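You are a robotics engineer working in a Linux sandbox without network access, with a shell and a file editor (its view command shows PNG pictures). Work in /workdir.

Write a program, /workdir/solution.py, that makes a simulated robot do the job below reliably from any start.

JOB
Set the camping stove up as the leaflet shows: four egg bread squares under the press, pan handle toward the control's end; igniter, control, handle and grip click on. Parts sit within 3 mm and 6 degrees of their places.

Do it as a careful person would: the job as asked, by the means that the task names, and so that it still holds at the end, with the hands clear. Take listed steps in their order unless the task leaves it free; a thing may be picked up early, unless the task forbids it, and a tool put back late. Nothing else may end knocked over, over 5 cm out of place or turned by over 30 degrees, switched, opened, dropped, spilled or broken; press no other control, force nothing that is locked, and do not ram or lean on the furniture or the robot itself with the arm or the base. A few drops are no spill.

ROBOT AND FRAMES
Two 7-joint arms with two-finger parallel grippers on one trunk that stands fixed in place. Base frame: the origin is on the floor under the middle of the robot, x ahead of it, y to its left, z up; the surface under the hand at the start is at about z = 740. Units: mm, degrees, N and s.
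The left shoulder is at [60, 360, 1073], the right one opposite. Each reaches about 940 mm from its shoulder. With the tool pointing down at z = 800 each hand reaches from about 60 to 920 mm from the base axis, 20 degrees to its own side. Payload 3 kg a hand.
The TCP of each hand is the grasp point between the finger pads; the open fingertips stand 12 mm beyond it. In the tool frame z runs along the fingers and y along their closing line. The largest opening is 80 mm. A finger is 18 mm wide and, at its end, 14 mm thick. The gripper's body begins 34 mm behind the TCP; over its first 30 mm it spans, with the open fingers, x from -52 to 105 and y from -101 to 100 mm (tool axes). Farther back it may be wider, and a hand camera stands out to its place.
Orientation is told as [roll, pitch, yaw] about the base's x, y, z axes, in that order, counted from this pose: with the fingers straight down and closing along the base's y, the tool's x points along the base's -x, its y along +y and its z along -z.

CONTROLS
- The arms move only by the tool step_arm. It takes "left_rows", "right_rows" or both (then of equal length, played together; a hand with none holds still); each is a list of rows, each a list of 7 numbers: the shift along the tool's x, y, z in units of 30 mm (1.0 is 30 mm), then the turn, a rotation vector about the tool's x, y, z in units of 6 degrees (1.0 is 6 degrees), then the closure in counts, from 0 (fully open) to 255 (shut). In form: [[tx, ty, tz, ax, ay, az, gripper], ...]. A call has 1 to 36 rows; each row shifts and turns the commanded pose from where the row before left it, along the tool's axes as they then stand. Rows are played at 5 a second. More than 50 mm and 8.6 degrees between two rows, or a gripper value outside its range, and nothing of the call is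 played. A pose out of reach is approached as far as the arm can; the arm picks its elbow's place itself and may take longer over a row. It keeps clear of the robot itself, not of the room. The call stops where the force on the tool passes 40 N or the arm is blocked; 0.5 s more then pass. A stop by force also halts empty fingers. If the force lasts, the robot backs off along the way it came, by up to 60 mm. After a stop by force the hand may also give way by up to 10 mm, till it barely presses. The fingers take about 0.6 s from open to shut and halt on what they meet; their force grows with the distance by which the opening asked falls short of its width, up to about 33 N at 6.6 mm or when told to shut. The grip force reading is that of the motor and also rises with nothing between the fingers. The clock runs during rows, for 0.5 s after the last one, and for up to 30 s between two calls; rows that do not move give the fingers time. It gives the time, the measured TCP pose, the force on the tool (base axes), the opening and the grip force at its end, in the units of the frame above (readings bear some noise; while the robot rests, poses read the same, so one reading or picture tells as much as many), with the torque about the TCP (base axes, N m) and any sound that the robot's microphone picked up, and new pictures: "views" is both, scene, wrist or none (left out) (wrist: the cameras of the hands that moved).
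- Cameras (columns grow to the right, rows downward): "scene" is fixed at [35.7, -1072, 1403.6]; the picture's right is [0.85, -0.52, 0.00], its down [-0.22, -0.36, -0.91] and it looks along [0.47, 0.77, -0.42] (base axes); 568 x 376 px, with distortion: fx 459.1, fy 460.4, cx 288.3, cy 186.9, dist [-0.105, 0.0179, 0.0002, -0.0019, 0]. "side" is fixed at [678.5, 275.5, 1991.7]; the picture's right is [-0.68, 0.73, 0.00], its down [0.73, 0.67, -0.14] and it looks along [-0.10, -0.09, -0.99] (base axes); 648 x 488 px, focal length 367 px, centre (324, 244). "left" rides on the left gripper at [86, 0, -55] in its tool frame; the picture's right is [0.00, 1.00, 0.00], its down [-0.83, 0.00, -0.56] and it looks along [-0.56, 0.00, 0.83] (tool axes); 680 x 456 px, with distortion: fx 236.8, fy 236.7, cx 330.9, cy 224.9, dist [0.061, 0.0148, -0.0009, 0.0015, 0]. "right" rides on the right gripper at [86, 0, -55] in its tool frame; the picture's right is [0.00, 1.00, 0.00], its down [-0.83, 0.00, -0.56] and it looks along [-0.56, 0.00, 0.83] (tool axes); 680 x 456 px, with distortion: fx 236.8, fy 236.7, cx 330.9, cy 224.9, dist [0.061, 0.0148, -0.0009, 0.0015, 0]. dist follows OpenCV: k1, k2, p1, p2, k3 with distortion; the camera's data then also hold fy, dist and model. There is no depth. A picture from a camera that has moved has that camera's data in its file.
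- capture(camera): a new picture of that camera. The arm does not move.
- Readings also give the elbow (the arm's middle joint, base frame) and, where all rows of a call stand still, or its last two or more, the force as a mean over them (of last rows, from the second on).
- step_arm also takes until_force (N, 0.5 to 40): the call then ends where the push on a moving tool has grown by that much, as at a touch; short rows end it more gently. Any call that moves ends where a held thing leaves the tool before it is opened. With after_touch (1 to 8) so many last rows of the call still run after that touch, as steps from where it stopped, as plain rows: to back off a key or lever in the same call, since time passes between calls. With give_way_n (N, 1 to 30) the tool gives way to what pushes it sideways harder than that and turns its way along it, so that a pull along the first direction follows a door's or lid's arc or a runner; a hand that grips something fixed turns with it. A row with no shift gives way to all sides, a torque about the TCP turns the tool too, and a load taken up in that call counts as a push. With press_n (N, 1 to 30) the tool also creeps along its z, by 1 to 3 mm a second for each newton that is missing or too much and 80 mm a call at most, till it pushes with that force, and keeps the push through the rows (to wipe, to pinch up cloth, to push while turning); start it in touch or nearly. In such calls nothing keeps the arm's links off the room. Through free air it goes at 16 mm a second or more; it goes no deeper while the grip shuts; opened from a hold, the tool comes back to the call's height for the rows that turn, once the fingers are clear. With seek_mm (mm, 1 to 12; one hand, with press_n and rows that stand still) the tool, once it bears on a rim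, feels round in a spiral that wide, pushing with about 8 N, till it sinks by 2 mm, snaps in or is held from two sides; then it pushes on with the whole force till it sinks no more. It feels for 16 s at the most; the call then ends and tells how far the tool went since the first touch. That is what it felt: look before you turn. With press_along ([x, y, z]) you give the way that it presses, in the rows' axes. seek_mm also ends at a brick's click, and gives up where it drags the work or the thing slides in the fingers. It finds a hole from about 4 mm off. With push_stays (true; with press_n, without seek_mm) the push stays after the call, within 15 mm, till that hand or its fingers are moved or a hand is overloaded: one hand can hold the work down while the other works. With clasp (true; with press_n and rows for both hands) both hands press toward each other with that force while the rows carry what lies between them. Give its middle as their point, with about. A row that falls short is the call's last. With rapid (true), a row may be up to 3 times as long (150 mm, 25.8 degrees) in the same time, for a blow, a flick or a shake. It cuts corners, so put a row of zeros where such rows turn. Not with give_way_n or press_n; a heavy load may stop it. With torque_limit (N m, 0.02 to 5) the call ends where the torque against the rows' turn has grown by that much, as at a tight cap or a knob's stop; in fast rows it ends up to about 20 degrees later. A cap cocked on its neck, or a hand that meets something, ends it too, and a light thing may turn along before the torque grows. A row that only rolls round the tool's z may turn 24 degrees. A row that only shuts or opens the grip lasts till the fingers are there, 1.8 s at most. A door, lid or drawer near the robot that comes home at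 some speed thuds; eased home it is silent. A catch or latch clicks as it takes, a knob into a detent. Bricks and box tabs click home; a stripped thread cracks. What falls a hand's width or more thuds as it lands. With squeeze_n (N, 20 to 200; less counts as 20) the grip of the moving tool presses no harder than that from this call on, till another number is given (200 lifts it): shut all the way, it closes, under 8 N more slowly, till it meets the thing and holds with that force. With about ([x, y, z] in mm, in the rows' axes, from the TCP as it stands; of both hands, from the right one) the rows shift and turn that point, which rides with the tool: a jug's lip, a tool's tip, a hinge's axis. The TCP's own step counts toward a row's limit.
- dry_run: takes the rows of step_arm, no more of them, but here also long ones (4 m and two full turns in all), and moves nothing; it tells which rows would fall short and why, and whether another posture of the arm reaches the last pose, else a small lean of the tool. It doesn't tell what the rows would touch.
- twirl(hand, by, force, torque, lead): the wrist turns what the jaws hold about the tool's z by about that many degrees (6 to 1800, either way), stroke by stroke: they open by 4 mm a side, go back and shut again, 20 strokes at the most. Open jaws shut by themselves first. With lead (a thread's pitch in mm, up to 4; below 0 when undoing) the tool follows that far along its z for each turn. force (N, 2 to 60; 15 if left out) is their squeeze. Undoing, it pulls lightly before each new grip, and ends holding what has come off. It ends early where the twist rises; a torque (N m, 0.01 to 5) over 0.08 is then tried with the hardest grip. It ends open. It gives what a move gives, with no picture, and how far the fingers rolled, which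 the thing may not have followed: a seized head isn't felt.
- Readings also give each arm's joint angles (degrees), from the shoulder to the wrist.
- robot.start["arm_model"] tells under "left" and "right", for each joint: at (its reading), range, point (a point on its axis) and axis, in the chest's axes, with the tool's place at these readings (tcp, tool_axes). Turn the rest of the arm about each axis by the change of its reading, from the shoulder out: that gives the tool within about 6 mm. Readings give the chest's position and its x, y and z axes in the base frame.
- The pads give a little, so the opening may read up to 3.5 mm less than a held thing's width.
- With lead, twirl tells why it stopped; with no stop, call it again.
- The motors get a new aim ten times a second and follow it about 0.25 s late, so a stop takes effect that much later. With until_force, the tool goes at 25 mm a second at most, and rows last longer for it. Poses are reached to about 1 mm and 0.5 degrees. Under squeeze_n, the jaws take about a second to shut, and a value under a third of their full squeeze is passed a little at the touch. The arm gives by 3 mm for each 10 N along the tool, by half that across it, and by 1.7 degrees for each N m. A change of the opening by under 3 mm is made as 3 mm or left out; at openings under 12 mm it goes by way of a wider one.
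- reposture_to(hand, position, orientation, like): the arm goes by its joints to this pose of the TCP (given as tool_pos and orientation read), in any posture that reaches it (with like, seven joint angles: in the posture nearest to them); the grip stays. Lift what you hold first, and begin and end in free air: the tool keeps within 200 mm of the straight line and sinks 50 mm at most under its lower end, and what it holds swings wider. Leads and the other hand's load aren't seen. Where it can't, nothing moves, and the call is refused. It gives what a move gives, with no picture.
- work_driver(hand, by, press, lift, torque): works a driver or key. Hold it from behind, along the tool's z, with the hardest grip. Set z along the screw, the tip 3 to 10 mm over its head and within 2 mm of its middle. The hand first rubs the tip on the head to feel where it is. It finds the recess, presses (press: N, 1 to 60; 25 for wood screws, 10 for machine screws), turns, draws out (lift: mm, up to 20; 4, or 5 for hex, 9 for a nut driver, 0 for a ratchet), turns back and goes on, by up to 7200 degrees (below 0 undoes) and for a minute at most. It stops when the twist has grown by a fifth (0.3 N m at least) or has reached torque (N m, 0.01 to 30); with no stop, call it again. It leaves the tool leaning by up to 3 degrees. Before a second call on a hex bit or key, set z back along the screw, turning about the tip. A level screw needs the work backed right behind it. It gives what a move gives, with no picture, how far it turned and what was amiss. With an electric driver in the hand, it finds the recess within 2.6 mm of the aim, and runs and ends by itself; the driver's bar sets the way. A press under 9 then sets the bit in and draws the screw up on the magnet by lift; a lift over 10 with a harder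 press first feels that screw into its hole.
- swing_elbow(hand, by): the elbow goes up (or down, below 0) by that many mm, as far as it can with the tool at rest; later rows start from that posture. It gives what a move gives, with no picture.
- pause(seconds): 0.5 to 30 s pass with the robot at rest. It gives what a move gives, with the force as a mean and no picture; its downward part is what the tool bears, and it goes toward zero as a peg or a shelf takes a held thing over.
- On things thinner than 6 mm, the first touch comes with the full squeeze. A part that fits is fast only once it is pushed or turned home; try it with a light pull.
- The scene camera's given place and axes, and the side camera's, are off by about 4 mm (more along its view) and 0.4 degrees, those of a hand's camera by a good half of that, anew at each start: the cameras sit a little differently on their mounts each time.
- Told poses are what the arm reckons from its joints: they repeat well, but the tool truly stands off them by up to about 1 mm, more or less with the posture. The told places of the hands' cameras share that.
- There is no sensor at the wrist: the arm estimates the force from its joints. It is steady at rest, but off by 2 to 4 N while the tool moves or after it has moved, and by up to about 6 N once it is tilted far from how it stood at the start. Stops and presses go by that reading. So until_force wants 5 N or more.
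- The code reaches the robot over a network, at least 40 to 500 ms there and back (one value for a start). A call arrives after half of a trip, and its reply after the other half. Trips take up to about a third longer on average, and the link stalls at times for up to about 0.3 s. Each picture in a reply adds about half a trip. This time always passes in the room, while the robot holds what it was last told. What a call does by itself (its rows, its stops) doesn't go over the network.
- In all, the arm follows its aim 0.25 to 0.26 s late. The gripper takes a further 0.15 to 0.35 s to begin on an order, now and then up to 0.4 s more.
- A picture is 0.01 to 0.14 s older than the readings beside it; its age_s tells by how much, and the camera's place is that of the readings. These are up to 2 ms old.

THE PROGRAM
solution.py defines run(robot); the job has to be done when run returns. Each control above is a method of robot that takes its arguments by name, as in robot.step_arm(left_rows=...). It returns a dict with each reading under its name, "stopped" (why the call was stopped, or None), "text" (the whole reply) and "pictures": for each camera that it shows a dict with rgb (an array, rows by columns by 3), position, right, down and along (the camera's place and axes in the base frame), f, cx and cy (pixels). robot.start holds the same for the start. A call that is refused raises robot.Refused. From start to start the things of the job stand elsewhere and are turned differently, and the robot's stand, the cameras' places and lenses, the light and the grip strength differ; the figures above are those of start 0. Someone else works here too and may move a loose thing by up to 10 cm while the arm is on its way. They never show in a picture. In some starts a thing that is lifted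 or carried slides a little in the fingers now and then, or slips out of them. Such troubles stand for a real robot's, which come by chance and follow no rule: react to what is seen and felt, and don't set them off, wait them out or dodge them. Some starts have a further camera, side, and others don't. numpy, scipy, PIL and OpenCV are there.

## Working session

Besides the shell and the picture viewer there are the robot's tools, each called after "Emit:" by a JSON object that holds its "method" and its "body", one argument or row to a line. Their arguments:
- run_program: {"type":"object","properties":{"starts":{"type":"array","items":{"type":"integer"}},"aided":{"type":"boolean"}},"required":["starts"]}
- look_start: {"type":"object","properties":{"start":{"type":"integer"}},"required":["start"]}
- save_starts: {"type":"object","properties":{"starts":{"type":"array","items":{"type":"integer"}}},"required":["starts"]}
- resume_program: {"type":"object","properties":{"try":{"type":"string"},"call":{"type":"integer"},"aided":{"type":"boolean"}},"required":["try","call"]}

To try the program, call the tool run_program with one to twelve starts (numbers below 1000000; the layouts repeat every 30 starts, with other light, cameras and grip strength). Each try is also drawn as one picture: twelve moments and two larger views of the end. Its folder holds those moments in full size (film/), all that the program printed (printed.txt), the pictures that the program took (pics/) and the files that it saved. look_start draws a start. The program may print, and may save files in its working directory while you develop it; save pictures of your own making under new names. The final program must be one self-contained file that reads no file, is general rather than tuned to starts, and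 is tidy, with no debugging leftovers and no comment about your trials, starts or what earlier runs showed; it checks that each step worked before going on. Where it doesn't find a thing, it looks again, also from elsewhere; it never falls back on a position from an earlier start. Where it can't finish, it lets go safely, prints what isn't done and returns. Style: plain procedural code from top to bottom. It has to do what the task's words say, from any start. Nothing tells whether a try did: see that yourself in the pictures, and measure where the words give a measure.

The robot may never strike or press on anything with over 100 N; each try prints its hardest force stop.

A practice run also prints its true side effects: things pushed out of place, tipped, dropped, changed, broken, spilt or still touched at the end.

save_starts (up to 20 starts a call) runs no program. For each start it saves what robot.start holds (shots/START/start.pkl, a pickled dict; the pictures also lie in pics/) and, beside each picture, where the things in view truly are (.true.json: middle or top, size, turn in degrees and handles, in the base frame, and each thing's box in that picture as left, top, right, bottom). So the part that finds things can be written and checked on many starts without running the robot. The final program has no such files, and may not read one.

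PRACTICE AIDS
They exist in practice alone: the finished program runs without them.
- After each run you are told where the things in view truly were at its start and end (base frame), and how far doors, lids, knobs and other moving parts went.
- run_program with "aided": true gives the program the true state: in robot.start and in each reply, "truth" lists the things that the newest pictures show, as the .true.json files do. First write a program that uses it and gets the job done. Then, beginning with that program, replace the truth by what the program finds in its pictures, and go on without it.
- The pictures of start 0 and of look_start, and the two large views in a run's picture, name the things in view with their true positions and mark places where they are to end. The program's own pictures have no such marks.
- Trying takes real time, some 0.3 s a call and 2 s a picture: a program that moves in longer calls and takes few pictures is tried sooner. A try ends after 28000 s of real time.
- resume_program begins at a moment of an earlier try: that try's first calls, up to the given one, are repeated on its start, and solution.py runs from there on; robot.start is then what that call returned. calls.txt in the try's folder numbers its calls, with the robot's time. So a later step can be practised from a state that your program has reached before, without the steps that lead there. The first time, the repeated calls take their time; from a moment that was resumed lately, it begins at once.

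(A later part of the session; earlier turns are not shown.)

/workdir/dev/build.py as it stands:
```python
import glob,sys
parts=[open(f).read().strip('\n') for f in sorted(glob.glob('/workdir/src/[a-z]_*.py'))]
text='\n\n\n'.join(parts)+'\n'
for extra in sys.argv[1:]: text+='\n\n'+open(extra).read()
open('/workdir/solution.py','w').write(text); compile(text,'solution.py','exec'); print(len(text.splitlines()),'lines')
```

```bash
cd /workdir && cat src/e_plan.py src/f_survey.py
```

```text
# ---------------------------------------------------------------- choosing grips

# The jaws' opening on each part. The soft bread is held by this opening, the rest by force.
WIDTH = dict(igniter=13, control=33, bowl=3, base=53, ring=55, cover=55, stand=5, pan=3, handle=22, bread=46.3,
             press=22, grip=33)
CLICKS = ('igniter', 'control', 'handle', 'grip')
PITCHES = (0, 5, 10, 15, 20, 30, 38, -10, -17, -28)
OPEN_BY, LOOSE_BY = 17, 6
DETOUR = 12.0


def pinch(x, y, z, yaw, pitch, roll, gap, floor=0.0):
    """The tool's pose with the pads' middle at the point, or as much higher as the open fingers need."""
    R = attitude(yaw, pitch, roll)
    depth = np.abs(R[2]) @ [9, (gap + OPEN_BY) / 2 + 14.4, 9]
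    return pose(vec(x, y, max(z, floor + depth + 2)) - 3 * R[:, 2], R)


def holds(name):
    """The ways to hold an upright part: the point between the pads, yaw, roll, opening and a price.

    Those with a price of 5 or more serve only to fetch it.
    """
    gap = WIDTH[name]
    if name == 'bowl':
        return [(0, 78.5 * side, 13, 0, -9 * side, gap, 0) for side in (-1, 1)]
    if name == 'pan':
        return [(*(spin(yaw) @ vec(0, 78 * side, 17)), yaw, -9 * side, gap, 0)
                for yaw in (0, 90, 180, 270) for side in (-1, 1) if (spin(yaw) @ vec(0, side, 0))[0] < 0.5]
    if name == 'stand':
        return [(r, r, 42, yaw, 0, gap, r - 38.5 > 0) for r in (38, 45) for yaw in (45, 225)]
    if name == 'handle':
        return [(x, 0, 11, yaw, roll, gap, 5 * (x > 0) + abs(roll) / 2) for yaw in (0, 180)
                for x in (0, 35, 65, 95) for roll in ((0, -12, 12) if x else (0,))]
    if name == 'bread':
        return ([(x, 0, 15.5, 0, roll, gap, abs(x) / 5 + abs(roll)) for x in (0, -11, 11) for roll in (0, -8, 8)]
                + [(0, 0, 15.5, yaw, 0, 60.8, 10) for yaw in (39, 45, 51)])
    z = dict(grip=19, ring=11).get(name, 12)
    return [(0, 0, z, yaw, roll, gap, abs(roll)) for yaw in range(0, dict(control=360, press=90).get(name, 1), 15)
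            for roll in ((0, -9, 9) if name in ('base', 'control', 'grip') else (0,))]


def grips(name):
    """All grips of a part: the tool's pose in the part's frame as it takes it and as it then holds it."""
    found = []
    for (x, y, z, yaw, roll, gap, price), pitch in itertools.product(holds(name), PITCHES):
        hold = pinch(x, y, z, yaw, pitch, roll, gap, dict(press=5.3).get(name, 0))
        fits = price < 5 and abs(pitch) <= (20 if name in CLICKS + ('bread',) else 38)
        price += (pitch / 14) ** 2 * (1.5 if pitch < 0 else 1)
        found.append(dict(take=hold, hold=hold, gap=gap, fits=fits, price=price))
    # The igniter lies on its side. The closing jaws swing it into line; a slanted grip serves to stand it up.
    for yaw, swing, pitch in itertools.product((0, 90, 180, 270), (0, -20, 20), (0, 15, 30, 42, -15)):
        if name == 'igniter' and (pitch < 40 or yaw + swing == 0):
            gap, x = (26, 0) if yaw % 180 else (13, 2.8)
            take, hold = (inverse(LYING) @ pinch(x, 0, 0, yaw + s, pitch, 0, gap, -0.7) for s in (swing, 0))
            found.append(dict(take=take, hold=hold, gap=gap, fits=False,
                              price=(pitch / 25) ** 2 + abs(swing) / 2 + yaw % 180 / 10))
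    return [grip for grip in found if not inside(name, carry(grip['take'], BODY), 4).any()]


def variants(name, T):
    """The poses in which the part would look just as it does at T."""
    step = 360 if tilt(T) > 45 or name == 'control' else PERIOD[name] or 15
    return np.array([T @ flat(0, 0, 0, yaw) for yaw in range(0, 360, step)])


def rate(name, T, tools, gaps, heights, open_by):
    """For each hand and each tool pose in the part's frame: the lowest cost at T, and the part's pose for it."""
    turned = variants(name, T)
    costs = np.empty((len(SIDE), len(tools), len(turned)))
    for (side, hand), gap in itertools.product(enumerate(SIDE), np.unique(gaps)):
        poses = (turned[None] @ tools[gaps == gap, None]).reshape(-1, 4, 4)
        joints, links, body, tips = rooms(hand, poses, heights, finger_points(gap, gap + open_by)).T
        free = (joints >= 0) & (links >= 0) & (body >= 5) & (tips >= 2.5) & (poses[:, 2, 2] < -0.6)
        cost = (10 / np.clip(tips, 1, 7.5) + 30 / np.clip(body, 1, 20) + 20 / np.clip(joints + 3, 1, 40)
                + 6 / np.clip(links + 3, 1, 20) + np.maximum(-SIDE[hand] * poses[:, 1, 3] - 100, 0) / 50 - 3.6)
        costs[side, gaps == gap] = np.where(free, cost, np.inf).reshape(-1, len(turned))
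    return costs.min(2), turned[costs.argmin(2)]


def layovers(name, things, heights):
    """Poses in which a part can be set down in the open, to be taken anew."""
    free = np.uint8(heights[..., 0] <= TABLE)
    room = np.minimum(cv2.distanceTransform(free, cv2.DIST_L2, 5) * CELL, 150)
    room = room * ((MAP[..., 0] > 400) & (MAP[..., 0] < 740) & (np.abs(MAP[..., 1]) < 380))
    room -= np.linalg.norm(MAP - vec(560, -100, 0), axis=-1) / 15
    middle = dict(handle=flat(-51.5, 0, 0), igniter=LYING).get(name, np.eye(4))
    period = 360 if name in ('igniter', 'control') else PERIOD[name]
    places = []
    for _ in range(3):
        i, j = np.unravel_index(np.argmax(room), room.shape)
        if room[i, j] > np.linalg.norm(carry(middle, hull(name))[:, :2], axis=1).max():
            places += [flat(MAP_X[i], MAP_Y[j], TABLE, yaw) @ middle for yaw in range(0, max(period, 1), 30)]
        cv2.circle(room, (int(j), int(i)), round(130 / CELL), 0, -1)
    if name == 'igniter':
        places += [things['stove'] @ flat(x, y, 57.8) for x, y in ((85, 55), (45, -62), (-92, 60), (-92, -60))]
    return places


def fingertip(R, gap):
    """From the TCP, the lowest point of the shut fingers, or of the upper one if they are open."""
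    upper = np.sign(R[2, 1] + 1e-9) * (gap / 2 + vec(0, 14.4))
    corners = np.array([(x, y, 12) for x in (-9, 9) for y in (upper if gap else (-14.4, 14.4))]) @ R.T
    return corners[corners[:, 2] < corners[:, 2].min() + 0.5].mean(0)


def brace(hand, at_tool, heights):
    """How the other hand can hold the pan down while this one is at at_tool; None if it can't."""
    leans = [attitude(yaw, pitch) for yaw in range(0, 360, 15) for pitch in (0, 10, 20, -10)]
    poses = np.array([seat('pan') @ pose(vec(-42, y, 3.6) - fingertip(R, 0), R) for R in leans for y in (-22, 22)])
    joints, links, body, tips = rooms(partner(hand), poses + pose(4 * UP) - np.eye(4), heights, finger_points(0, 0)).T
    room = np.min([arms_apart(partner(hand), poses, moved(at_tool, up * UP)) for up in (-50, 0, 50)], 0)
    free = (joints >= 5) & (links >= 0) & (body >= 5) & (tips >= 2.5) & (room >= 12)
    return poses[np.argmax(np.where(free, np.minimum(room, 45) - 1000 * poses[:, 2, 2], -np.inf))] if free.any() else None


def plan(name, things, goal, avoid=None):
    """The next move of a part: to goal if one grip serves, else to a layover. None if no grip reaches it.

    With avoid, a map of later obstacles, it goes to a layover from which it can be fetched then.
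    """
    part = kind(name)
    options = grips(part)
    taken, held, gaps, price, fits = (np.array([grip[key] for grip in options])
                                      for key in ('take', 'hold', 'gap', 'price', 'fits'))
    heights = obstacles(things, [name])
    take, sources = rate(part, things[name], taken, gaps, heights, OPEN_BY)
    take += price
    if not np.isfinite(take).any():
        return None
    below = dict(cover='ring', bread='pan').get(part)
    finish, goals = rate(part, goal, held, gaps, obstacles(things, [name, below]), LOOSE_BY)
    finish[:, ~fits] = np.inf
    for side, k in np.argwhere(np.isfinite(finish)) if part == 'handle' else ():
        if brace(list(SIDE)[side], goals[side, k] @ held[k], heights) is None:
            finish[side, k] = np.inf
    ends = [(finish, goals)] if avoid is None else []
    if avoid is not None or (take + finish).min() > DETOUR:
        heights = heights if avoid is None else np.maximum(heights, avoid)
        stops = [rate(part, T, held, gaps, heights, OPEN_BY) for T in layovers(part, things, heights)]
        onward = finish
        for _ in range(2 if stops else 0):
            values = [DETOUR + (cost + price + onward).min() for cost, _ in stops]
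            onward = np.minimum(finish, np.min([cost + value for (cost, _), value in zip(stops, values)], 0))
        ends += [(cost + values[k], turned) for k, (cost, turned) in enumerate(stops)]
    totals = np.array([take + cost for cost, _ in ends])
    if not np.isfinite(totals).any():
        return None
    end, side, k = np.unravel_index(np.argmin(totals), totals.shape)
    return dict(options[k], hand=list(SIDE)[side], source=sources[side, k], target=ends[end][1][side, k],
                final=ends[end][1] is goals, cost=totals.min())


def plan_drag(name, things):
    """For a part that no grip reaches: how a fingertip on its top can draw it nearer.

    The farther behind the part's middle the fingertip bears, the less it can tip it.
    """
    T, heights = things[name], obstacles(things, [name])
    top = relief(name, T)
    crest = top > top.max() - 2.5
    inner = cv2.erode(np.uint8(crest), brush(5)) > 0
    spots = np.dstack([MAP[..., :2], top])[inner if inner.any() else crest]
    middle = spots.mean(0)
    outside = carry(T, hull(name))
    outside = outside[outside[:, 2] > T[2, 3] + 4]
    best = dict(merit=-np.inf)
    for hand, bearing, gap in itertools.product(SIDE, (0, -25, 25, -60, 60), (0, 20, 27)):
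        way = -spin(bearing) @ unit((middle - vec(450, 0.7 * middle[1], 0)) * [1, 1, 0])
        shifts = np.arange(0, 91, 10)[:, None] * way
        shifts = shifts[np.cumprod(clearance(heights, outside + shifts[:, None], 4).min(1) >= 0) > 0]
        axis = np.cross(unit((middle - W['shoulder'][hand]) * [1, 1, 0]), UP)
        leans = np.array([pose(-fingertip(R, gap), R) for angle in (0, 15, 20, 24, 28, 32, 36) for yaw in range(0, 360, 8)
                          for R in [turn(axis * angle) @ attitude(yaw)]])
        fingers = finger_points(gap, gap)
        for share in (0.85, 0.7, 0.5, 0.3, 0.1):
            depth, aside = (spots - middle) @ -way, np.abs(np.cross(spots - middle, way)[:, 2])
            poses = leans + pose(spots[np.argmin(np.abs(depth - np.quantile(depth, share)) + 0.3 * aside)]) - np.eye(4)
            poses = poses[posture(hand, poses)[0] >= 0]
            points = carry(inverse(T), spread(poses, fingers))
            poses = poses[~(inside(name, points, 2) & (points @ T[2, :3] < middle[2] - T[2, 3] - 2)).any(1)]
            strokes = np.zeros(len(poses), int)
            for k, shift in enumerate(shifts):
                going = np.flatnonzero(strokes == k)
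                joints, links, body, tips = rooms(hand, poses[going] + pose(shift) - np.eye(4), heights, fingers).T
                strokes[going[(joints >= 0) & (links >= 0) & (body >= 4) & (tips >= 2.5)]] += 1
            merit = strokes + 16 * share + 5 * poses[:, 2, 2] ** 2 - abs(bearing) / 20 - gap / 20
            for k in np.flatnonzero(strokes > 2):
                if merit[k] > best['merit']:
                    best = dict(merit=merit[k], hand=hand, gap=gap, start=poses[k], shift=shifts[strokes[k] - 1])
    return best if 'hand' in best else None
# ---------------------------------------------------------------- keeping track of the things

# Where the hands look from (x, y, z, yaw, pitch): first the whole table, then from other sides.
OUTLOOKS = dict(left=[(560, 330, 1010, 0, 18), (740, 330, 1000, 0, 10), (720, 90, 1000, 0, 12), (540, 90, 1010, 0, 16)],
                right=[(560, -280, 1010, 0, 18), (740, -280, 1000, 0, 10), (620, -400, 1010, 0, 12)])
SECOND_OUTLOOKS = dict(left=[(420, 330, 980, 0, 0), (640, 60, 990, -100, 5), (760, 200, 990, -150, 10)],
                       right=[(420, -120, 980, 0, 0), (620, -120, 990, 100, 5), (780, -200, 970, 30, 5)])

# The leaflet's steps: on what each part is centred, and its place in that thing's frame.
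CELLS = [(x * 37.5, y * 37.5, 3.6) for x in (-1, 1) for y in (-1, 1)]
SEATS = {'igniter': ('stove', (-30, -40, 62)), 'control': ('stove', (88, -55, 59)), 'bowl': ('stove', (-30, 0, 58)),
         'base': ('stove', (-30, 0, 62)), 'ring': ('stove', (-30, 0, 80)), 'cover': ('stove', (-30, 0, 86.5)),
         'stand': ('stove', (-30, 0, 61)), 'pan': ('stove', (-30, 0, 108)), 'handle': ('pan', (100, 0, 23.3)),
         **{f'bread {k + 1}': ('pan', cell) for k, cell in enumerate(CELLS)},
         'press': ('pan', (0, 0, 21.5)), 'grip': ('press', (0, 0, 21))}
CONVINCING = 0.2


def seat(name):
    """Where a part belongs, by the present place of what carries it."""
    carrier, place = SEATS[name]
    return (W['things'][carrier] if carrier in W['fitted'] else seat(carrier)) @ flat(*place)


def besides(name):
    return [thing for thing in W['things'].items() if thing[0] != name]


def read_mark(view, T):
    """The control's pose, turned so that its y axis runs along the white mark."""
    steps = np.arange(-15, 15.1, 0.25)
    grid = np.stack(np.broadcast_arrays(steps[:, None], steps, height('control')), -1)
    bright = sample(view['soft'], project(view, carry(T, grid)), cv2.INTER_CUBIC).min(2)
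    distance = np.linalg.norm(grid[..., :2], axis=-1)
    ground, peak = np.median(bright[distance < 13]), bright[distance < 11].max()
    weight = np.maximum(bright - (ground + peak) / 2, 0) * (distance < 14.5)
    labels = cv2.connectedComponents(np.uint8(weight > 0))[1]
    mark = labels == labels.flat[np.argmax(weight * (distance < 11))]
    if peak < 1.3 * ground or (weight[mark] > 0).sum() < 60:
        return None
    middle = np.average(grid[mark][:, :2], 0, weight[mark])
    along = np.linalg.eigh(np.cov(grid[mark][:, :2].T, aweights=weight[mark]))[1][:, 1]
    if abs(along @ unit(middle)) < 0.9:
        return None
    return T @ flat(0, 0, 0, heading(along * np.sign(along @ middle) + 0.5 * unit(middle)) - 90)


def measure(name, T, views, slack=6.0, others=None):
    """The pose of a thing that rests at about T, or None if the views don't show it there."""
    turns = 0 if not PERIOD[kind(name)] and tilt(T) < 45 else min(12, 60 * slack / radius(name))
    T, support = fit(name, T, views, (slack, slack, 0, 0, 0, turns), others=besides(name) if others is None else others)
    if support < CONVINCING:
        return None
    return read_mark(best_views(views, T)[0], T) if name == 'control' else T


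def update(name, T):
    """Notes a thing's new pose; the parts that it carries go with it."""
    change = T @ inverse(W['things'][name])
    for part in W['fitted']:
        if part in SEATS and SEATS[part][0] == name:
            update(part, change @ W['things'][part])
    W['things'][name] = T


def look_round(outlooks):
    views = []
    for hand, places in outlooks.items():
        park(partner(hand))
        set_gap(hand, 80)
        for x, y, z, yaw, pitch in places:
            travel(hand, pose((x, y, z), attitude(yaw, pitch)))
            views.append(look(hand))
            add_tones(views[-1])
    return views


def floors():
    """The levels on which a loose part may lie, each with the map cells that it covers."""
    yield TABLE, open_table(W['walls'], W['things'].items())
    for name, level in (('pan', 3.6), ('press', 5.3), ('stove', 57.8)):
        if name in W['fitted']:
            yield W['things'][name][2, 3] + level, relief(name, W['things'][name]) > 0


def find_parts(views):
    """Finds the stove and all loose parts in the views, and returns the names of those that it misses."""
    things = W['things']
    for part in SHAPES:
        names = [name for name in ('stove', *SEATS) if kind(name) == part and name not in things]
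        for floor, allowed in floors():
            for T in locate(part, views, allowed, list(things.items()), len(names), floor) if names else ():
                if part == 'control':
                    marked = [read_mark(view, T) for view in best_views(views, T)]
                    T = next((M for M in marked if M is not None), T)
                things[names.pop(0)] = T
    return [name for name in ('stove', *SEATS) if name not in things]


def survey():
    """Looks over the table and maps it anew, with a second round of looks if a part doesn't show."""
    views = look_round(OUTLOOKS)
    if 'walls' not in W:
        W['room'] = W['walls'] = map_walls(views)
    if 'stove' in W['fitted']:
        found = locate('stove', views, W['walls'] <= TABLE, [])
        if found:
            update('stove', found[0])
    W['things'] = {name: T for name, T in W['things'].items() if name in W['fitted']}
    if find_parts(views):
        W['room'] = np.maximum(W['walls'], map_clutter(views, W['walls'], W['things'].items()))
        views += look_round(SECOND_OUTLOOKS)
        find_parts(views)
    W['room'] = np.maximum(W['walls'], map_clutter(views, W['walls'], W['things'].items()))
    if 'stove' in W['things'] and not W['fitted']:
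        W['fitted'].append('stove')


def begin(robot):
    start = robot.start
    W.clear()
    W.update(robot=robot, last=start, lens={}, closure=dict.fromkeys(SIDE, 0), clicked=False, load=None, unsure=True,
             things={}, fitted=[], room=np.full(MAP.shape[:2], TABLE, np.float32))
    W['shoulder'] = {hand: np.add(start['chest position'], start['arm_model'][hand]['point'][0]) for hand in SIDE}
    for hand in SIDE:
        calibrate(hand, start['pictures'][hand], tool(hand), opening(hand))
```

```bash
cd /workdir && cat src/g_job.py src/h_main.py
```

```text
# ---------------------------------------------------------------- handling one part

HOVER = 50 * UP
SOCKETS = CLICKS + ('base', 'ring', 'cover')


def approach(name, hand, at_tool, T):
    """Hovers over at_tool and returns the pose of the part, which was at T, as seen from there."""
    travel(hand, moved(at_tool, HOVER))
    seen = measure(name, T, [look(hand)])
    if seen is None:
        raise RuntimeError('it is no longer where it was')
    return seen


def lower(hand, at_tool, force=7):
    """Goes down to at_tool, feeling its way at the end, and returns how far short of it the tool is."""
    above = tool(hand)[2, 3] - at_tool[2, 3]
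    move(hand, moved(at_tool, above * UP), moved(at_tool, min(above, 28) * UP), pace=14)
    move(hand, at_tool, pace=4, until_force=force)
    return tool(hand)[2, 3] - at_tool[2, 3]


def downward(hand):
    return (-UP @ tool(hand)[:3, :3]).tolist()


def rise(hand, by=HOVER):
    move(hand, moved(tool(hand), by), pace=14)


def take(name, step):
    """Grips a part and lifts it. W['load'] then tells how it sits in the hand."""
    hand, gap = step['hand'], step['gap']
    park(partner(hand))
    set_gap(hand, gap + OPEN_BY)
    source = approach(name, hand, step['source'] @ step['take'], step['source'])
    if apart(source, step['source']) > 4 or abs(wrap(heading((inverse(source) @ step['source'])[:3, 0]))) > 12:
        W['things'][name] = source
        return False
    if lower(hand, source @ step['take']) > 2:
        raise RuntimeError('the fingers met something on their way down')
    set_gap(hand, gap if kind(name) == 'bread' else 0)
    if not 0.5 * gap < opening(hand) < gap + 8:
        raise RuntimeError('the jaws did not close on it')
    off = (inverse(tool(hand)) @ source - inverse(step['take']))[:3, 3] * [1, 0, 1]
    W['load'] = dict(hand=hand, name=name, held=moved(inverse(step['hold']), off), gap=opening(hand),
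                     taken_at=tool(hand))
    del W['things'][name]
    rise(hand)
    return True


def check_load(view):
    """Makes sure that the part is still in the hand, and measures how it sits there."""
    load = W['load']
    name, T, at_tool = load['name'], view['tool'] @ load['held'], view['tool']
    wide = radius(name) > 40 or kind(name) == 'bread'
    swing = (6, 6, 3) if wide else (0, 0, 0)
    firm, firm_support = fit(name, T, [view], (2.5, 1.2, 0, *swing), at_tool)
    slid, slid_support = fit(name, T, [view], (12, 1.2, 12, swing[0], 14, swing[2]), at_tool, tries=1500)
    unseen = max(firm_support, slid_support) < 0.15
    if opening(load['hand']) < 0.5 * load['gap'] or (unseen and kind(name) == 'bread'):
        W['load'] = None
        raise RuntimeError('it is no longer in the hand')
    if slid_support > max(firm_support + 0.08, CONVINCING):
        T = slid
    elif firm_support > CONVINCING:
        T = firm
    if name == 'control':
        marked = read_mark(view, T)
        T = T if marked is None else marked
    load['held'] = inverse(at_tool) @ T
    return T


def carry_to(target):
    """Carries the load to just over target and returns what the hand's camera sees there."""
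    load = W['load']
    travel(load['hand'], moved(target @ inverse(load['held']), HOVER), carry(load['held'], hull(load['name'], 8)))
    view = look(load['hand'])
    check_load(view)
    return view


def set_level(target):
    """The tool's pose that puts the load at target; a round part keeps the turn that it has."""
    load = W['load']
    if not PERIOD[kind(load['name'])] and load['name'] != 'control':
        now = inverse(target) @ tool(load['hand']) @ load['held']
        target = target @ flat(0, 0, 0, heading(now[:3, 0]))
    return target @ inverse(load['held'])


def release(at):
    load, W['load'] = W['load'], None
    W['things'][load['name']] = at
    set_gap(load['hand'], opening(load['hand']) + (LOOSE_BY if kind(load['name']) == 'bread' else 1.6 * LOOSE_BY))
    rise(load['hand'])


def set_down(target):
    """Sets the load down in the open."""
    name, hand = W['load']['name'], W['load']['hand']
    carry_to(target)
    lower(hand, moved(set_level(target), -(0.5 if kind(name) == 'bread' else 4) * UP), 5)
    release(target)
    seen = measure(name, target, [look(hand)], 12)
    if seen is None:
        raise RuntimeError('it did not stay where it was set down')
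    W['things'][name] = seen


def drag(name, step):
    """Draws a part that is out of the jaws' reach nearer, with a fingertip on its top."""
    hand, T = step['hand'], W['things'][name]
    back = -20 * step['start'][:3, 2]
    park(partner(hand))
    set_gap(hand, step['gap'])
    seen = W['things'][name] = approach(name, hand, moved(step['start'], back), T)
    if apart(seen, T) > 2:
        return
    start = moved(step['start'], (seen - T)[:3, 3])
    if lower(hand, moved(start, back + 2 * UP)) > 2:
        raise RuntimeError('the fingers met something on their way down')
    move(hand, moved(start, 2 * UP), moved(start, -3 * UP), pace=3, until_force=6)
    strokes = int(np.linalg.norm(step['shift']) / 3)
    stroke = np.r_[step['shift'] @ tool(hand)[:3, :3] / 30 / strokes, 0, 0, 0]
    send(hand, [np.zeros(6)] * 6 + [stroke] * strokes, press_n=4 if kind(name) == 'bread' else 7,
         press_along=downward(hand))
    move(hand, moved(tool(hand), 3 * UP + back), moved(tool(hand), HOVER + back), pace=10)
    seen = measure(name, moved(seen, step['shift']), [look(hand)], 15)
    if seen is None:
        raise RuntimeError('it did not follow the fingers')
    W['things'][name] = seen
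# ---------------------------------------------------------------- fitting a part

def sight_carrier(name, view):
    """Measures anew the thing on which a part is centred."""
    carrier, load = SEATS[name][0], W['load']
    others = besides(carrier) + ([(name, view['tool'] @ load['held'])] if load else [])
    for slack in (2.5, 10):
        T = measure(carrier, W['things'][carrier], [view], slack, others)
        if T is not None:
            return update(carrier, T)
    raise RuntimeError(f'the {carrier} is no longer where it was')


def hold_pan_down(hand, at_tool):
    """The other hand leans on the pan, which the push on its tab would tip."""
    spot = brace(hand, at_tool, obstacles(W['things']))
    if spot is None:
        raise RuntimeError('the other hand has no room to hold the pan')
    set_gap(partner(hand), 0)
    travel(partner(hand), moved(spot, HOVER))
    if lower(partner(hand), moved(spot, -2 * UP), 6) > 5:
        raise RuntimeError('the other hand did not reach the floor of the pan')
    rest(partner(hand), 6, press_n=20, press_along=downward(partner(hand)), push_stays=True)


def push_home(name, hand, at_tool):
    """Lowers a part into its socket, feeling for it if need be, and presses until it clicks if it should."""
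    W['clicked'] = False
    if lower(hand, moved(at_tool, -2 * UP), 6) > 5.3:
        rest(hand, 3, press_n=12, press_along=downward(hand), seek_mm=5)
    if tool(hand)[2, 3] - at_tool[2, 3] > 3.3 and not W['clicked']:
        raise RuntimeError('it did not go into its place')
    for force in (10, 15, 20, 25, 30) if name in CLICKS else ():
        if not W['clicked']:
            rest(hand, 6, press_n=force, press_along=downward(hand))
    if name in CLICKS and not W['clicked']:
        raise RuntimeError('it did not click')


def misfit(name):
    """A part's shift from its seat, in the seat's axes, and its turn."""
    miss = inverse(seat(name)) @ W['things'][name]
    period = 360 if name == 'control' else PERIOD[kind(name)]
    return miss[:2, 3], wrap(heading(miss[:3, 0]), period) if period else 0.0


def inspect(name, hand):
    """Measures a part that has been let go of, and what it is centred on."""
    view = look(hand)
    sight_carrier(name, view)
    seen = measure(name, W['things'][name], [view])
    if seen is None:
        raise RuntimeError('it is not where it was put')
    W['things'][name] = seen


def nudge(name, hand, outward):
    """Pushes a bread out to its place with one pad, while the other finger hangs outside the pan."""
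    place = seat(name)
    along = place[:3, :3] @ outward
    near_face = (carry(inverse(place) @ W['things'][name], hull(name)) @ outward).min()
    end = place[:3, 3] + (40 - SHAPES['bread'][0]['a']) * along + 19 * UP
    poses = np.array([pose(end, attitude(heading(along) + yaw, pitch)) for yaw in (-90, 90) for pitch in (0, 10, -10)])
    joints, links, body, _ = rooms(hand, poses, obstacles(W['things']), finger_points(80, 80)).T
    cost = np.linalg.norm(poses[:, :3, :3] - tool(hand)[:3, :3], axis=(1, 2)) + 30 * poses[:, 2, 2]
    cost[(joints < 2) | (links < 0) | (body < 5)] = np.inf
    if not np.isfinite(cost).any():
        raise RuntimeError('the hand has no room to push it into place')
    end = poses[np.argmin(cost)]
    start = moved(end, (near_face + SHAPES['bread'][0]['a'] - 3) * along)
    set_gap(hand, 80)
    travel(hand, moved(start, HOVER))
    if lower(hand, start, 5) > 2:
        raise RuntimeError('the fingers met something on their way down')
    move(hand, end, pace=1.5)
    move(hand, moved(end, -3 * along), moved(end, HOVER - 3 * along), pace=10)
    W['things'][name] = moved(W['things'][name], ((place - W['things'][name])[:3, 3] @ along) * along)
    inspect(name, hand)


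def square_up(name, hand):
    for _ in range(4):
        shift, angle = misfit(name)
        outward = np.sign(SEATS[name][1][:2])
        axis = np.argmin(shift * outward)
        if (shift * outward)[axis] > -1.3 and abs(angle) < 3:
            return
        nudge(name, hand, np.eye(3)[axis] * outward[axis])


def install(name, step):
    """Puts the load in its place, lets go and tells whether it sits well."""
    hand, part = step['hand'], kind(name)
    offset = inverse(seat(name)) @ step['target']
    if part == 'bread':
        # A finger doesn't fit between a bread in its place and the wall, so it is set down short of it.
        closing = np.abs((offset @ step['hold'])[:3, 1]).round()
        offset = moved(offset, -4.5 * closing * np.sign(SEATS[name][1]))
    sight_carrier(name, carry_to(seat(name) @ offset))
    at_tool = set_level(seat(name) @ offset)
    if part == 'handle':
        hold_pan_down(hand, at_tool)
        view = look(hand)
        check_load(view)
        sight_carrier(name, view)
        at_tool = set_level(seat(name) @ offset)
    if part in SOCKETS:
        push_home(name, hand, at_tool)
    elif lower(hand, moved(at_tool, -(0.3 if part == 'bread' else 3) * UP), 5) > 7:
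        raise RuntimeError('it met something on its way down')
    release(seat(name) @ offset)
    if part in CLICKS:
        W['fitted'].append(name)
    if part == 'handle':
        rise(partner(hand))
        park(partner(hand))
    inspect(name, hand)
    if part == 'bread':
        square_up(name, hand)
    shift, angle = misfit(name)
    if part not in CLICKS and np.linalg.norm(shift) < SLACK.get(part, 2.2) and abs(angle) < TWIST.get(part, 4):
        W['fitted'].append(name)


SLACK = dict(pan=1.3, stand=1.8, press=1.6, bowl=1.8)
TWIST = dict(pan=0.7)


# ---------------------------------------------------------------- the job

def pick_bread(name):
    """Gives the name of the next bread to the loose one that is easiest to fetch."""
    things = W['things']
    loose = [other for other in things if kind(other) == 'bread' and other not in W['fitted']]
    steps = [plan(other, things, seat(name)) for other in loose]
    inside_pan = [things[other][2, 3] > TABLE + 80 for other in loose]
    if loose:
        best = loose[np.argmin([(step['cost'] if step else 999) - 1000 * there for step, there in zip(steps, inside_pan)])]
        T = things.pop(best)
        if name in things:
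            things[best] = things[name]
        things[name] = T


def advance(name):
    """Makes the next move with a part and tells whether it is in its place."""
    if name in W['fitted']:
        return True
    if kind(name) == 'bread':
        pick_bread(name)
    if name not in W['things'] or 'stove' not in W['fitted']:
        raise RuntimeError('it is nowhere to be seen')
    if not shift_part(name):
        raise RuntimeError('no hand can get at it')
    return name in W['fitted']


def shift_part(name, avoid=None):
    """Makes the best move with a part: to its place, to a layover or just nearer. False if there is none."""
    step = plan(name, W['things'], seat(name), avoid)
    if step is None:
        step = plan_drag(name, W['things'])
        if step is not None:
            drag(name, step)
    elif take(name, step):
        install(name, step) if step['final'] else set_down(step['target'])
    return step is not None


def make_way(_):
    """Moves a part into the open that the growing stove would shut in; tells whether none is left."""
    later = dict(W['things'])
    finished = {name: seat(name) for name in SEATS}
    for name in SEATS:
        if name in later and name not in W['fitted'] and kind(name) in ('handle', 'bread', 'press', 'grip'):
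            step = plan(name, later, seat(name))
            if (step is None or not step['final']) and shift_part(name, obstacles(finished)):
                return False
        later[name] = finished[name]
    return True


def let_go():
    """Lifts both hands clear, and sets what one still holds back down where it was taken."""
    load = W['load']
    for hand in SIDE:
        if tool(hand)[2, 3] < 960:
            rise(hand, min(960 - tool(hand)[2, 3], 50) * UP)
    if load and W['load']:
        hand = load['hand']
        park(partner(hand))
        travel(hand, moved(load['taken_at'], HOVER), carry(load['held'], hull(load['name'], 8)))
        lower(hand, load['taken_at'], 5)
        release(load['taken_at'] @ load['held'])


def persist(action, name, moves):
    """Repeats an action until it is done. After any trouble the hands let go and the table is mapped anew."""
    for _ in range(moves):
        try:
            if W['unsure']:
                let_go()
                survey()
                W['unsure'] = False
            if action(name):
                return True
        except RuntimeError as trouble:
            print(f'{name}: {trouble}')
            W['unsure'] = True
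    return False


def withdraw(_):
    for hand in SIDE:
        set_gap(hand, 80) if tool(hand)[2, 3] > 950 else None
        park(hand)
    return True


def run(robot):
    begin(robot)
    for name in SEATS:
        if name in ('bowl', 'stand'):
            persist(make_way, 'making way', 12)
        if not persist(advance, name, 12):
            break
    persist(withdraw, 'withdrawing', 3)
    left = [name for name in SEATS if name not in W['fitted']]
    print('Not done: ' + ', '.join(left) if left else 'The stove is set up.')
```

```bash
cd /workdir && python3 dev/build.py dev/hook.py
```

```text
1611 lines
```

Emit:
{"method": "run_program", "body": {
  "starts": [6],
  "aided": true
}}

```text
start 6: the program ran to its end; ended at 489 s after 239 calls; force stops 1, the hardest at 49 N; side effects: none; picture: runs/017_start6/film.png
truly, at the start (base frame, mm): camping stove middle [637.0, 117.0, 778.0], turned -88.0 degrees; drip bowl middle [590.0, 592.0, 747.0], turned 42.0 degrees; burner base middle [461.0, 94.0, 751.0], turned 50.0 degrees; flame ring middle [611.0, -63.0, 745.0], turned 151.0 degrees; flame cover middle [729.0, -209.0, 747.0], turned 178.0 degrees; pot stand middle [809.0, 572.0, 763.0], turned 5.0 degrees; griddle pan middle [592.0, 362.0, 756.0], turned -4.0 degrees; egg bread square middle [735.0, 292.0, 749.0], turned -87.0 degrees; egg bread square middle [802.0, 173.0, 749.0], turned 153.0 degrees; egg bread square middle [803.0, 95.0, 749.0], turned -79.0 degrees; egg bread square middle [795.0, -23.0, 749.0], turned -102.0 degrees; bread press middle [789.0, 406.0, 757.0], turned -94.0 degrees; igniter middle [817.0, -220.0, 747.0], turned 65.0 degrees; gas control middle [544.0, -141.0, 750.0], turned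 -59.0 degrees; griddle handle middle [754.0, -96.0, 748.0], turned -6.0 degrees; press grip middle [392.0, -113.0, 753.0], turned 59.0 degrees
truly, at the end (base frame, mm): camping stove middle [637.0, 117.0, 778.0], turned -88.0 degrees; drip bowl middle [590.0, 592.0, 747.0], turned 42.0 degrees; burner base middle [461.0, 94.0, 751.0], turned 50.0 degrees; flame ring middle [611.0, -63.0, 745.0], turned 151.0 degrees; flame cover middle [729.0, -209.0, 747.0], turned 178.0 degrees; pot stand middle [809.0, 572.0, 763.0], turned 5.0 degrees; griddle pan middle [592.0, 362.0, 756.0], turned -4.0 degrees; egg bread square middle [735.0, 292.0, 749.0], turned -87.0 degrees; egg bread square middle [802.0, 173.0, 749.0], turned 153.0 degrees; egg bread square middle [803.0, 95.0, 749.0], turned -79.0 degrees; egg bread square middle [795.0, -23.0, 749.0], turned -102.0 degrees; bread press middle [789.0, 406.0, 757.0], turned -94.0 degrees; igniter middle [562.0, 194.0, 805.0], turned 164.0 degrees; gas control middle [544.0, -141.0, 750.0], turned -59.0 degrees; griddle handle middle [754.0, -96.0, 748.0], turned -6.0 degrees; press grip middle [392.0, -113.0, 753.0], turned 59.0 degrees
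igniter: the right arm was stopped: stopped in row 8 (right hand): the force on the tool passed its limit at 49 N (the readings are from after the stop) (hand on the other arm); the commanded pose is now the measured one
igniter: it is no longer where it was
igniter: no hand can get at it
igniter: no hand can get at it
igniter: no hand can get at it
igniter: no hand can get at it
igniter: the left arm was stopped: stopped in row 13 (left hand): the arm was blocked (forearm on something outside); the commanded pose is now the measured one
igniter: no hand can get at it
igniter: no hand can get at it
igniter: the left arm was stopped: stopped in row 13 (left hand): the arm was blocked (forearm on something outside); the commanded pose is now the measured one
Not done: igniter, control, bowl, base, ring, cover, stand, pan, handle, bread 1, bread 2, bread 3, bread 4, press, grip
```

```bash
cd /workdir && cut -c1-260 runs/017_start6/log.txt | head -90; ls runs/017_start6 | head -80 | tr '\n' ' '
```

```text
   4.4     l 1  [513.7, 219.3, 1021.2] F [0.3, -0.1, -0.4] gap 80.1 0.0  
  19.5     r 1  [339.5, -379.2, 1020.5] F [-0.1, 0.9, 0.9] gap 80.1 0.1  
  27.6 SURVEY missing [] stove [630. 117.]; pan [576. 362.]; bowl [590. 592.]; press [789. 406.]; stand [810. 572.]; bread 1 [735. 292.]; bread 2 [802. 172.]; bread 3 [795. -24.]; bread 4 [802.  94.]; grip [ 392. -113.]; ring [610. -63.]; cover [ 728. -209.]; 
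  27.6 PLAN igniter ('right', 'layover', 'c39.0', 'take', array([ 817.9, -217.1,  753.3,    0. ,   -0. ,   66.4]), 'put', array([401.1, 222.6, 753.3,   0. ,  -0. , 240. ]))
  38.8     r 1  [620.1, -400.0, 1010.1] F [1.1, -0.5, -0.9] gap 30.4 0.0  
  43.3   fit igniter v [8] s=0.62 d [0.4 0.2 0. ] [-0. -0. -1.] | err [0.4 0.4] z 7.0 yaw 0.0 truetilt 90
  47.3     r 9 {'until_force': 7} [819.0, -217.3, 752.9] F [0.3, -1.1, 1.9] gap 30.4 0.0  
  48.5     r 1  [819.0, -217.2, 752.9] F [0.3, -1.0, 1.9] gap 12.9 34.8  
  56.6   fit igniter v [9] s=0.56 d [-0.5 -0.7  0. ] [ 0. -0.  0.] | err [-0.6 -0.9] z 6.8 yaw 0.0 truetilt 90
  56.6   fit igniter v [9] s=0.55 d [0.3 0.8 1.4] [-0.8  0.5  0. ] | err [0.3 0.5] z 8.2 yaw 0.0 truetilt 90
  60.7     r 9 {'until_force': 5} [401.2, 223.6, 752.8] F [-0.1, 0.9, 1.7] gap 12.9 34.8  stopped in row 9 (right hand): the force on the tool changed by as much as was asked; the commanded pose now l
  62.0     r 1  [401.2, 223.6, 752.8] F [-0.1, 0.9, 1.8] gap 23.1 0.1  
  63.6   fit igniter v [10] s=0.58 d [1.2 0.3 0. ] [ 0.  -0.   0.3] | err [-0.3  0.3] z 8.0 yaw 0.0 truetilt 90
  63.6 PLAN igniter ('left', 'layover', 'c21.4', 'take', array([ 401.3,  221.1,  756.2,   36.5,  -20.8, -119.7]), 'put', array([ 568. ,  215.2,  814.6,  -46.8,   10.5, -102.6]))
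  67.0     r 48  [404.3, 213.8, 953.1] F [-1.1, -0.4, -1.1] gap 23.1 0.0  stopped in row 8 (right hand): the force on the tool passed its limit at 49 N (the readings are from after the
  67.0 PRINT igniter: the right arm was stopped: stopped in row 8 (right hand): the force on the tool passed its limit at 49 N (the readings are from after the stop) (hand on the other arm); the commanded pose is now the measured one
  79.4     l 1  [342.7, 380.4, 1035.6] F [-0.4, -1.6, 0.4] gap 80.1 0.0  
  96.2     r 1  [341.0, -380.1, 1017.6] F [-1.0, 0.8, 1.0] gap 79.8 0.0  
 104.5 SURVEY missing [] stove [630. 117.]; pan [575. 363.]; bowl [590. 592.]; press [789. 406.]; stand [810. 572.]; bread 1 [734. 291.]; bread 2 [802. 172.]; bread 3 [795. -23.]; bread 4 [802.  94.]; grip [ 392. -113.]; ring [610. -63.]; cover [ 728. -209.]; 
 104.5 PLAN igniter ('left', 'layover', 'c23.0', 'take', array([406. , 230.5, 756.2, -36.6,  20.7,  60.5]), 'put', array([ 567.9,  215.3,  814.6,  -46.9,   10.4, -102.6]))
 119.4     l 1  [339.8, 380.2, 1019.5] F [-0.5, -1.2, 1.5] gap 30.1 0.2  
 123.9   fit igniter v [18] s=0.52 d [ 0.7 -0.3  0. ] [ 0.   0.  -1.1] | err [0.6 0.9] z 8.0 yaw 0.0 truetilt 90
 127.8     l 8 {'until_force': 7} [407.8, 229.9, 757.1] F [-0.7, -1.0, 0.2] gap 30.1 0.0  
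 129.0     l 1  [407.7, 229.9, 757.1] F [-0.6, -1.1, 0.1] gap 12.9 34.7  
 136.5   fit igniter v [19] s=0.24 d [ 0.5  0.2 -0.3] [ 0. -0. -0.] | err [ 0.9 -0.2] z 1.4 yaw 0.0 truetilt 180
 136.5   fit igniter v [19] s=0.36 d [-0.9 -4.9  1.8] [-25.1   5.6  -0. ] | err [ 0.6 -0.2] z 3.5 yaw 0.0 truetilt 180
 140.8     l 8 {'until_force': 5} [567.1, 212.4, 820.6] F [-1.2, -0.3, 0.3] gap 12.9 34.6  stopped in row 7 (left hand): the force on the tool changed by as much as was asked; the commanded pose now li
 142.0     l 1  [567.1, 212.4, 820.5] F [-0.9, -0.6, -0.1] gap 22.8 0.0  
 143.6   fit igniter v [20] s=0.24 d [-1.3 -2.6  0. ] [0. 0. 0.] | err [2.5 9.6] z 0.8 yaw 0.0 truetilt 90
 143.6 PLAN igniter ('left', 'final', 'c3.8', 'take', array([564.8, 203.6, 812.8,   1.1,   4.9, -12.6]), 'put', array([588.7, 145. , 817. ,   2.3,   4.4, -27.6]))
 145.3     l 1  [567.8, 212.8, 871.0] F [0.0, 0.2, 0.4] gap 29.7 0.1  
 148.9   fit igniter v [21] s=0.17 d [ 2.2 -5.6  0. ] [0. 0. 0.] | err [4.7 4. ] z 0.8 yaw 0.0 truetilt 90
 148.9 PRINT igniter: it is no longer where it was
 152.0     l 1  [564.4, 203.6, 912.4] F [0.4, -0.9, 0.1] gap 80.1 0.0  
 167.6     r 1  [340.9, -379.7, 1019.9] F [-1.5, -0.4, 1.1] gap 79.8 0.1  
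 175.8 SURVEY missing [] stove [630. 117.]; pan [575. 362.]; bowl [590. 592.]; press [789. 406.]; stand [810. 572.]; bread 1 [734. 291.]; bread 2 [802. 172.]; bread 3 [802.  94.]; bread 4 [795. -24.]; grip [ 392. -113.]; ring [610. -63.]; cover [ 728. -209.]; 
 175.8 PLAN igniter None
 175.8 DRAG igniter None
 175.8 PRINT igniter: no hand can get at it
 190.6     l 1  [341.5, 380.9, 1019.3] F [0.0, -0.7, 0.6] gap 80.1 0.1  
 206.7     r 1  [340.6, -378.3, 1021.5] F [-0.4, 1.2, 1.0] gap 79.8 0.0  
 215.0 SURVEY missing [] stove [630. 117.]; pan [575. 363.]; bowl [590. 592.]; press [789. 406.]; stand [809. 572.]; bread 1 [802. 173.]; bread 2 [734. 291.]; bread 3 [802.  95.]; bread 4 [795. -23.]; grip [ 392. -113.]; ring [610. -63.]; cover [ 728. -209.]; 
 215.0 PLAN igniter None
 215.0 DRAG igniter None
 215.0 PRINT igniter: no hand can get at it
 229.8     l 1  [340.3, 380.4, 1019.0] F [0.4, 0.5, -0.1] gap 80.1 0.1  
 245.9     r 1  [340.3, -380.5, 1019.1] F [-0.4, 1.3, 1.1] gap 79.8 0.2  
 254.2 SURVEY missing [] stove [629. 117.]; pan [575. 362.]; bowl [590. 591.]; press [789. 406.]; stand [809. 571.]; bread 1 [734. 291.]; bread 2 [801. 172.]; bread 3 [802.  94.]; bread 4 [794. -24.]; grip [ 392. -113.]; ring [610. -63.]; cover [ 728. -209.]; 
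 254.2 PLAN igniter None
 254.2 DRAG igniter None
 254.2 PRINT igniter: no hand can get at it
 269.8     l 1  [339.5, 379.0, 1018.5] F [0.6, -0.3, 0.8] gap 80.1 0.0  
 281.7     r 1  [340.4, -379.0, 1020.9] F [-1.1, 0.6, 0.2] gap 79.8 0.0  
 290.0 SURVEY missing [] stove [630. 117.]; pan [575. 362.]; bowl [590. 592.]; press [789. 406.]; stand [809. 572.]; bread 1 [734. 292.]; bread 2 [801. 173.]; bread 3 [802.  95.]; bread 4 [795. -23.]; grip [ 391. -114.]; ring [610. -63.]; cover [ 728. -209.]; 
 290.0 PLAN igniter None
 290.0 DRAG igniter None
 290.0 PRINT igniter: no hand can get at it
 306.4     l 1  [720.3, 96.8, 1013.5] F [0.3, -0.1, -0.7] gap 80.1 0.0  
 318.3     r 1  [340.4, -379.9, 1020.3] F [-0.4, 0.6, 1.1] gap 79.8 0.0  
 326.6 SURVEY missing [] stove [630. 117.]; pan [575. 363.]; bowl [589. 592.]; press [789. 406.]; stand [809. 572.]; bread 1 [734. 292.]; bread 2 [801. 173.]; bread 3 [802.  95.]; bread 4 [795. -23.]; grip [ 392. -114.]; ring [610. -63.]; cover [ 728. -209.]; 
 326.6 PLAN igniter None
 326.6 DRAG igniter ('right', array([ 703.7, -795.9,  769.5,   -8.5,  -12.3,   48. ]), array([-14.1,  14.2,   0. ]))
 342.6     l 19  [499.1, 246.2, 1019.7] F [-1.4, 0.5, 0.5] gap 80.1 0.1  stopped in row 13 (left hand): the arm was blocked (forearm on something outside); the commanded pose is now t
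 342.6 PRINT igniter: the left arm was stopped: stopped in row 13 (left hand): the arm was blocked (forearm on something outside); the commanded pose is now the measured one
 346.5     l 1  [499.3, 245.8, 1019.8] F [0.1, -1.0, 0.5] gap 80.1 0.1  
 356.8     r 1  [340.7, -380.2, 1020.0] F [0.1, 0.9, 1.2] gap 79.8 0.0  
 365.1 SURVEY missing [] stove [630. 117.]; pan [575. 362.]; bowl [589. 592.]; press [788. 406.]; stand [809. 572.]; bread 1 [801. 173.]; bread 2 [734. 292.]; bread 3 [802.  95.]; bread 4 [795. -23.]; grip [ 392. -114.]; ring [610. -63.]; cover [ 728. -209.]; 
 365.1 PLAN igniter None
 365.1 DRAG igniter None
 365.1 PRINT igniter: no hand can get at it
 379.9     l 1  [721.4, 97.7, 1013.2] F [-0.2, 0.1, 0.6] gap 80.1 0.0  
 391.9     r 1  [340.8, -379.2, 1021.3] F [-0.8, 0.6, -0.2] gap 79.8 0.0  
 400.2 SURVEY missing [] stove [630. 117.]; pan [575. 363.]; bowl [589. 592.]; press [788. 406.]; stand [809. 572.]; bread 1 [801. 173.]; bread 2 [734. 292.]; bread 3 [802.  95.]; bread 4 [795. -22.]; grip [ 392. -114.]; ring [610. -63.]; cover [ 728. -209.]; 
 400.2 PLAN igniter None
 400.2 DRAG igniter None
 400.2 PRINT igniter: no hand can get at it
 415.1     l 1  [720.5, 98.2, 1013.4] F [0.5, -0.4, 0.6] gap 80.1 0.1  
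 426.7     r 1  [340.5, -378.9, 1020.4] F [1.2, 0.5, 0.4] gap 79.8 0.1  
 435.0 SURVEY missing [] stove [630. 117.]; pan [575. 363.]; bowl [590. 592.]; press [789. 406.]; stand [809. 572.]; bread 1 [801. 173.]; bread 2 [734. 292.]; bread 3 [802.  95.]; bread 4 [795. -23.]; grip [ 392. -114.]; ring [610. -63.]; cover [ 728. -209.]; 
 435.0 PLAN igniter None
 435.0 DRAG igniter ('right', array([ 699.7, -802.8,  785.9,   -8.6,  -12.3,   96. ]), array([-13.5,  37.6,   0. ]))
 450.2     l 19  [500.9, 243.4, 1019.4] F [0.0, 0.1, -0.4] gap 80.1 0.0  stopped in row 13 (left hand): the arm was blocked (forearm on something outside); the commanded pose is now t
 450.2 PRINT igniter: the left arm was stopped: stopped in row 13 (left hand): the arm was blocked (forearm on something outside); the commanded pose is now the measured one
 454.3     l 1  [500.9, 243.6, 1019.4] F [0.3, 0.3, 0.4] gap 80.1 0.1  
 464.6     r 1  [340.4, -380.1, 1020.6] F [-0.5, 1.2, 0.0] gap 79.8 0.0  
 472.8 SURVEY missing [] stove [629. 117.]; pan [575. 363.]; bowl [590. 592.]; press [788. 406.]; stand [809. 572.]; bread 1 [801. 173.]; bread 2 [734. 292.]; bread 3 [801.  95.]; bread 4 [794. -23.]; grip [ 392. -114.]; ring [610. -63.]; cover [ 728. -209.]; 
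 483.6     l 1  [720.8, 96.1, 1010.6] F [0.5, -0.1, 0.0] gap 80.1 0.2  
 485.3     r 1  [620.8, -400.1, 1009.7] F [-0.7, -0.4, -1.3] gap 79.8 0.1  
 488.6 PRINT Not done: igniter, control, bowl, base, ring, cover, stand, pan, handle, bread 1, bread 2, bread 3, bread 4, press, grip
 488.6 END real 423 cpu 132
calls.txt film film.png log.txt pics printed.txt solution.py v001.pkl v002.pkl v003.pkl v004.pkl v005.pkl v006.pkl v007.pkl v008.pkl v009.pkl v010.pkl v011.pkl v012.pkl v013.pkl v014.pkl v015.pkl v016.pkl v017.pkl v018.pkl v019.pkl v020.pkl v021.pkl v022.pkl v023.pkl v024.pkl v025.pkl v026.pkl v027.pkl v028.pkl v029.pkl v030.pkl v031.pkl v032.pkl v033.pkl v034.pkl v035.pkl v036.pkl v037.pkl v038.pkl v039.pkl v040.pkl v041.pkl v042.pkl v043.pkl v044.pkl v045.pkl v046.pkl v047.pkl v048.pkl v049.pkl v050.pkl v051.pkl v052.pkl v053.pkl v054.pkl v055.pkl v056.pkl v057.pkl v058.pkl v059.pkl v060.pkl v061.pkl v062.pkl v063.pkl v064.pkl v065.pkl v066.pkl v067.pkl v068.pkl v069.pkl v070.pkl v071.pkl v072.pkl v073.pkl 
```

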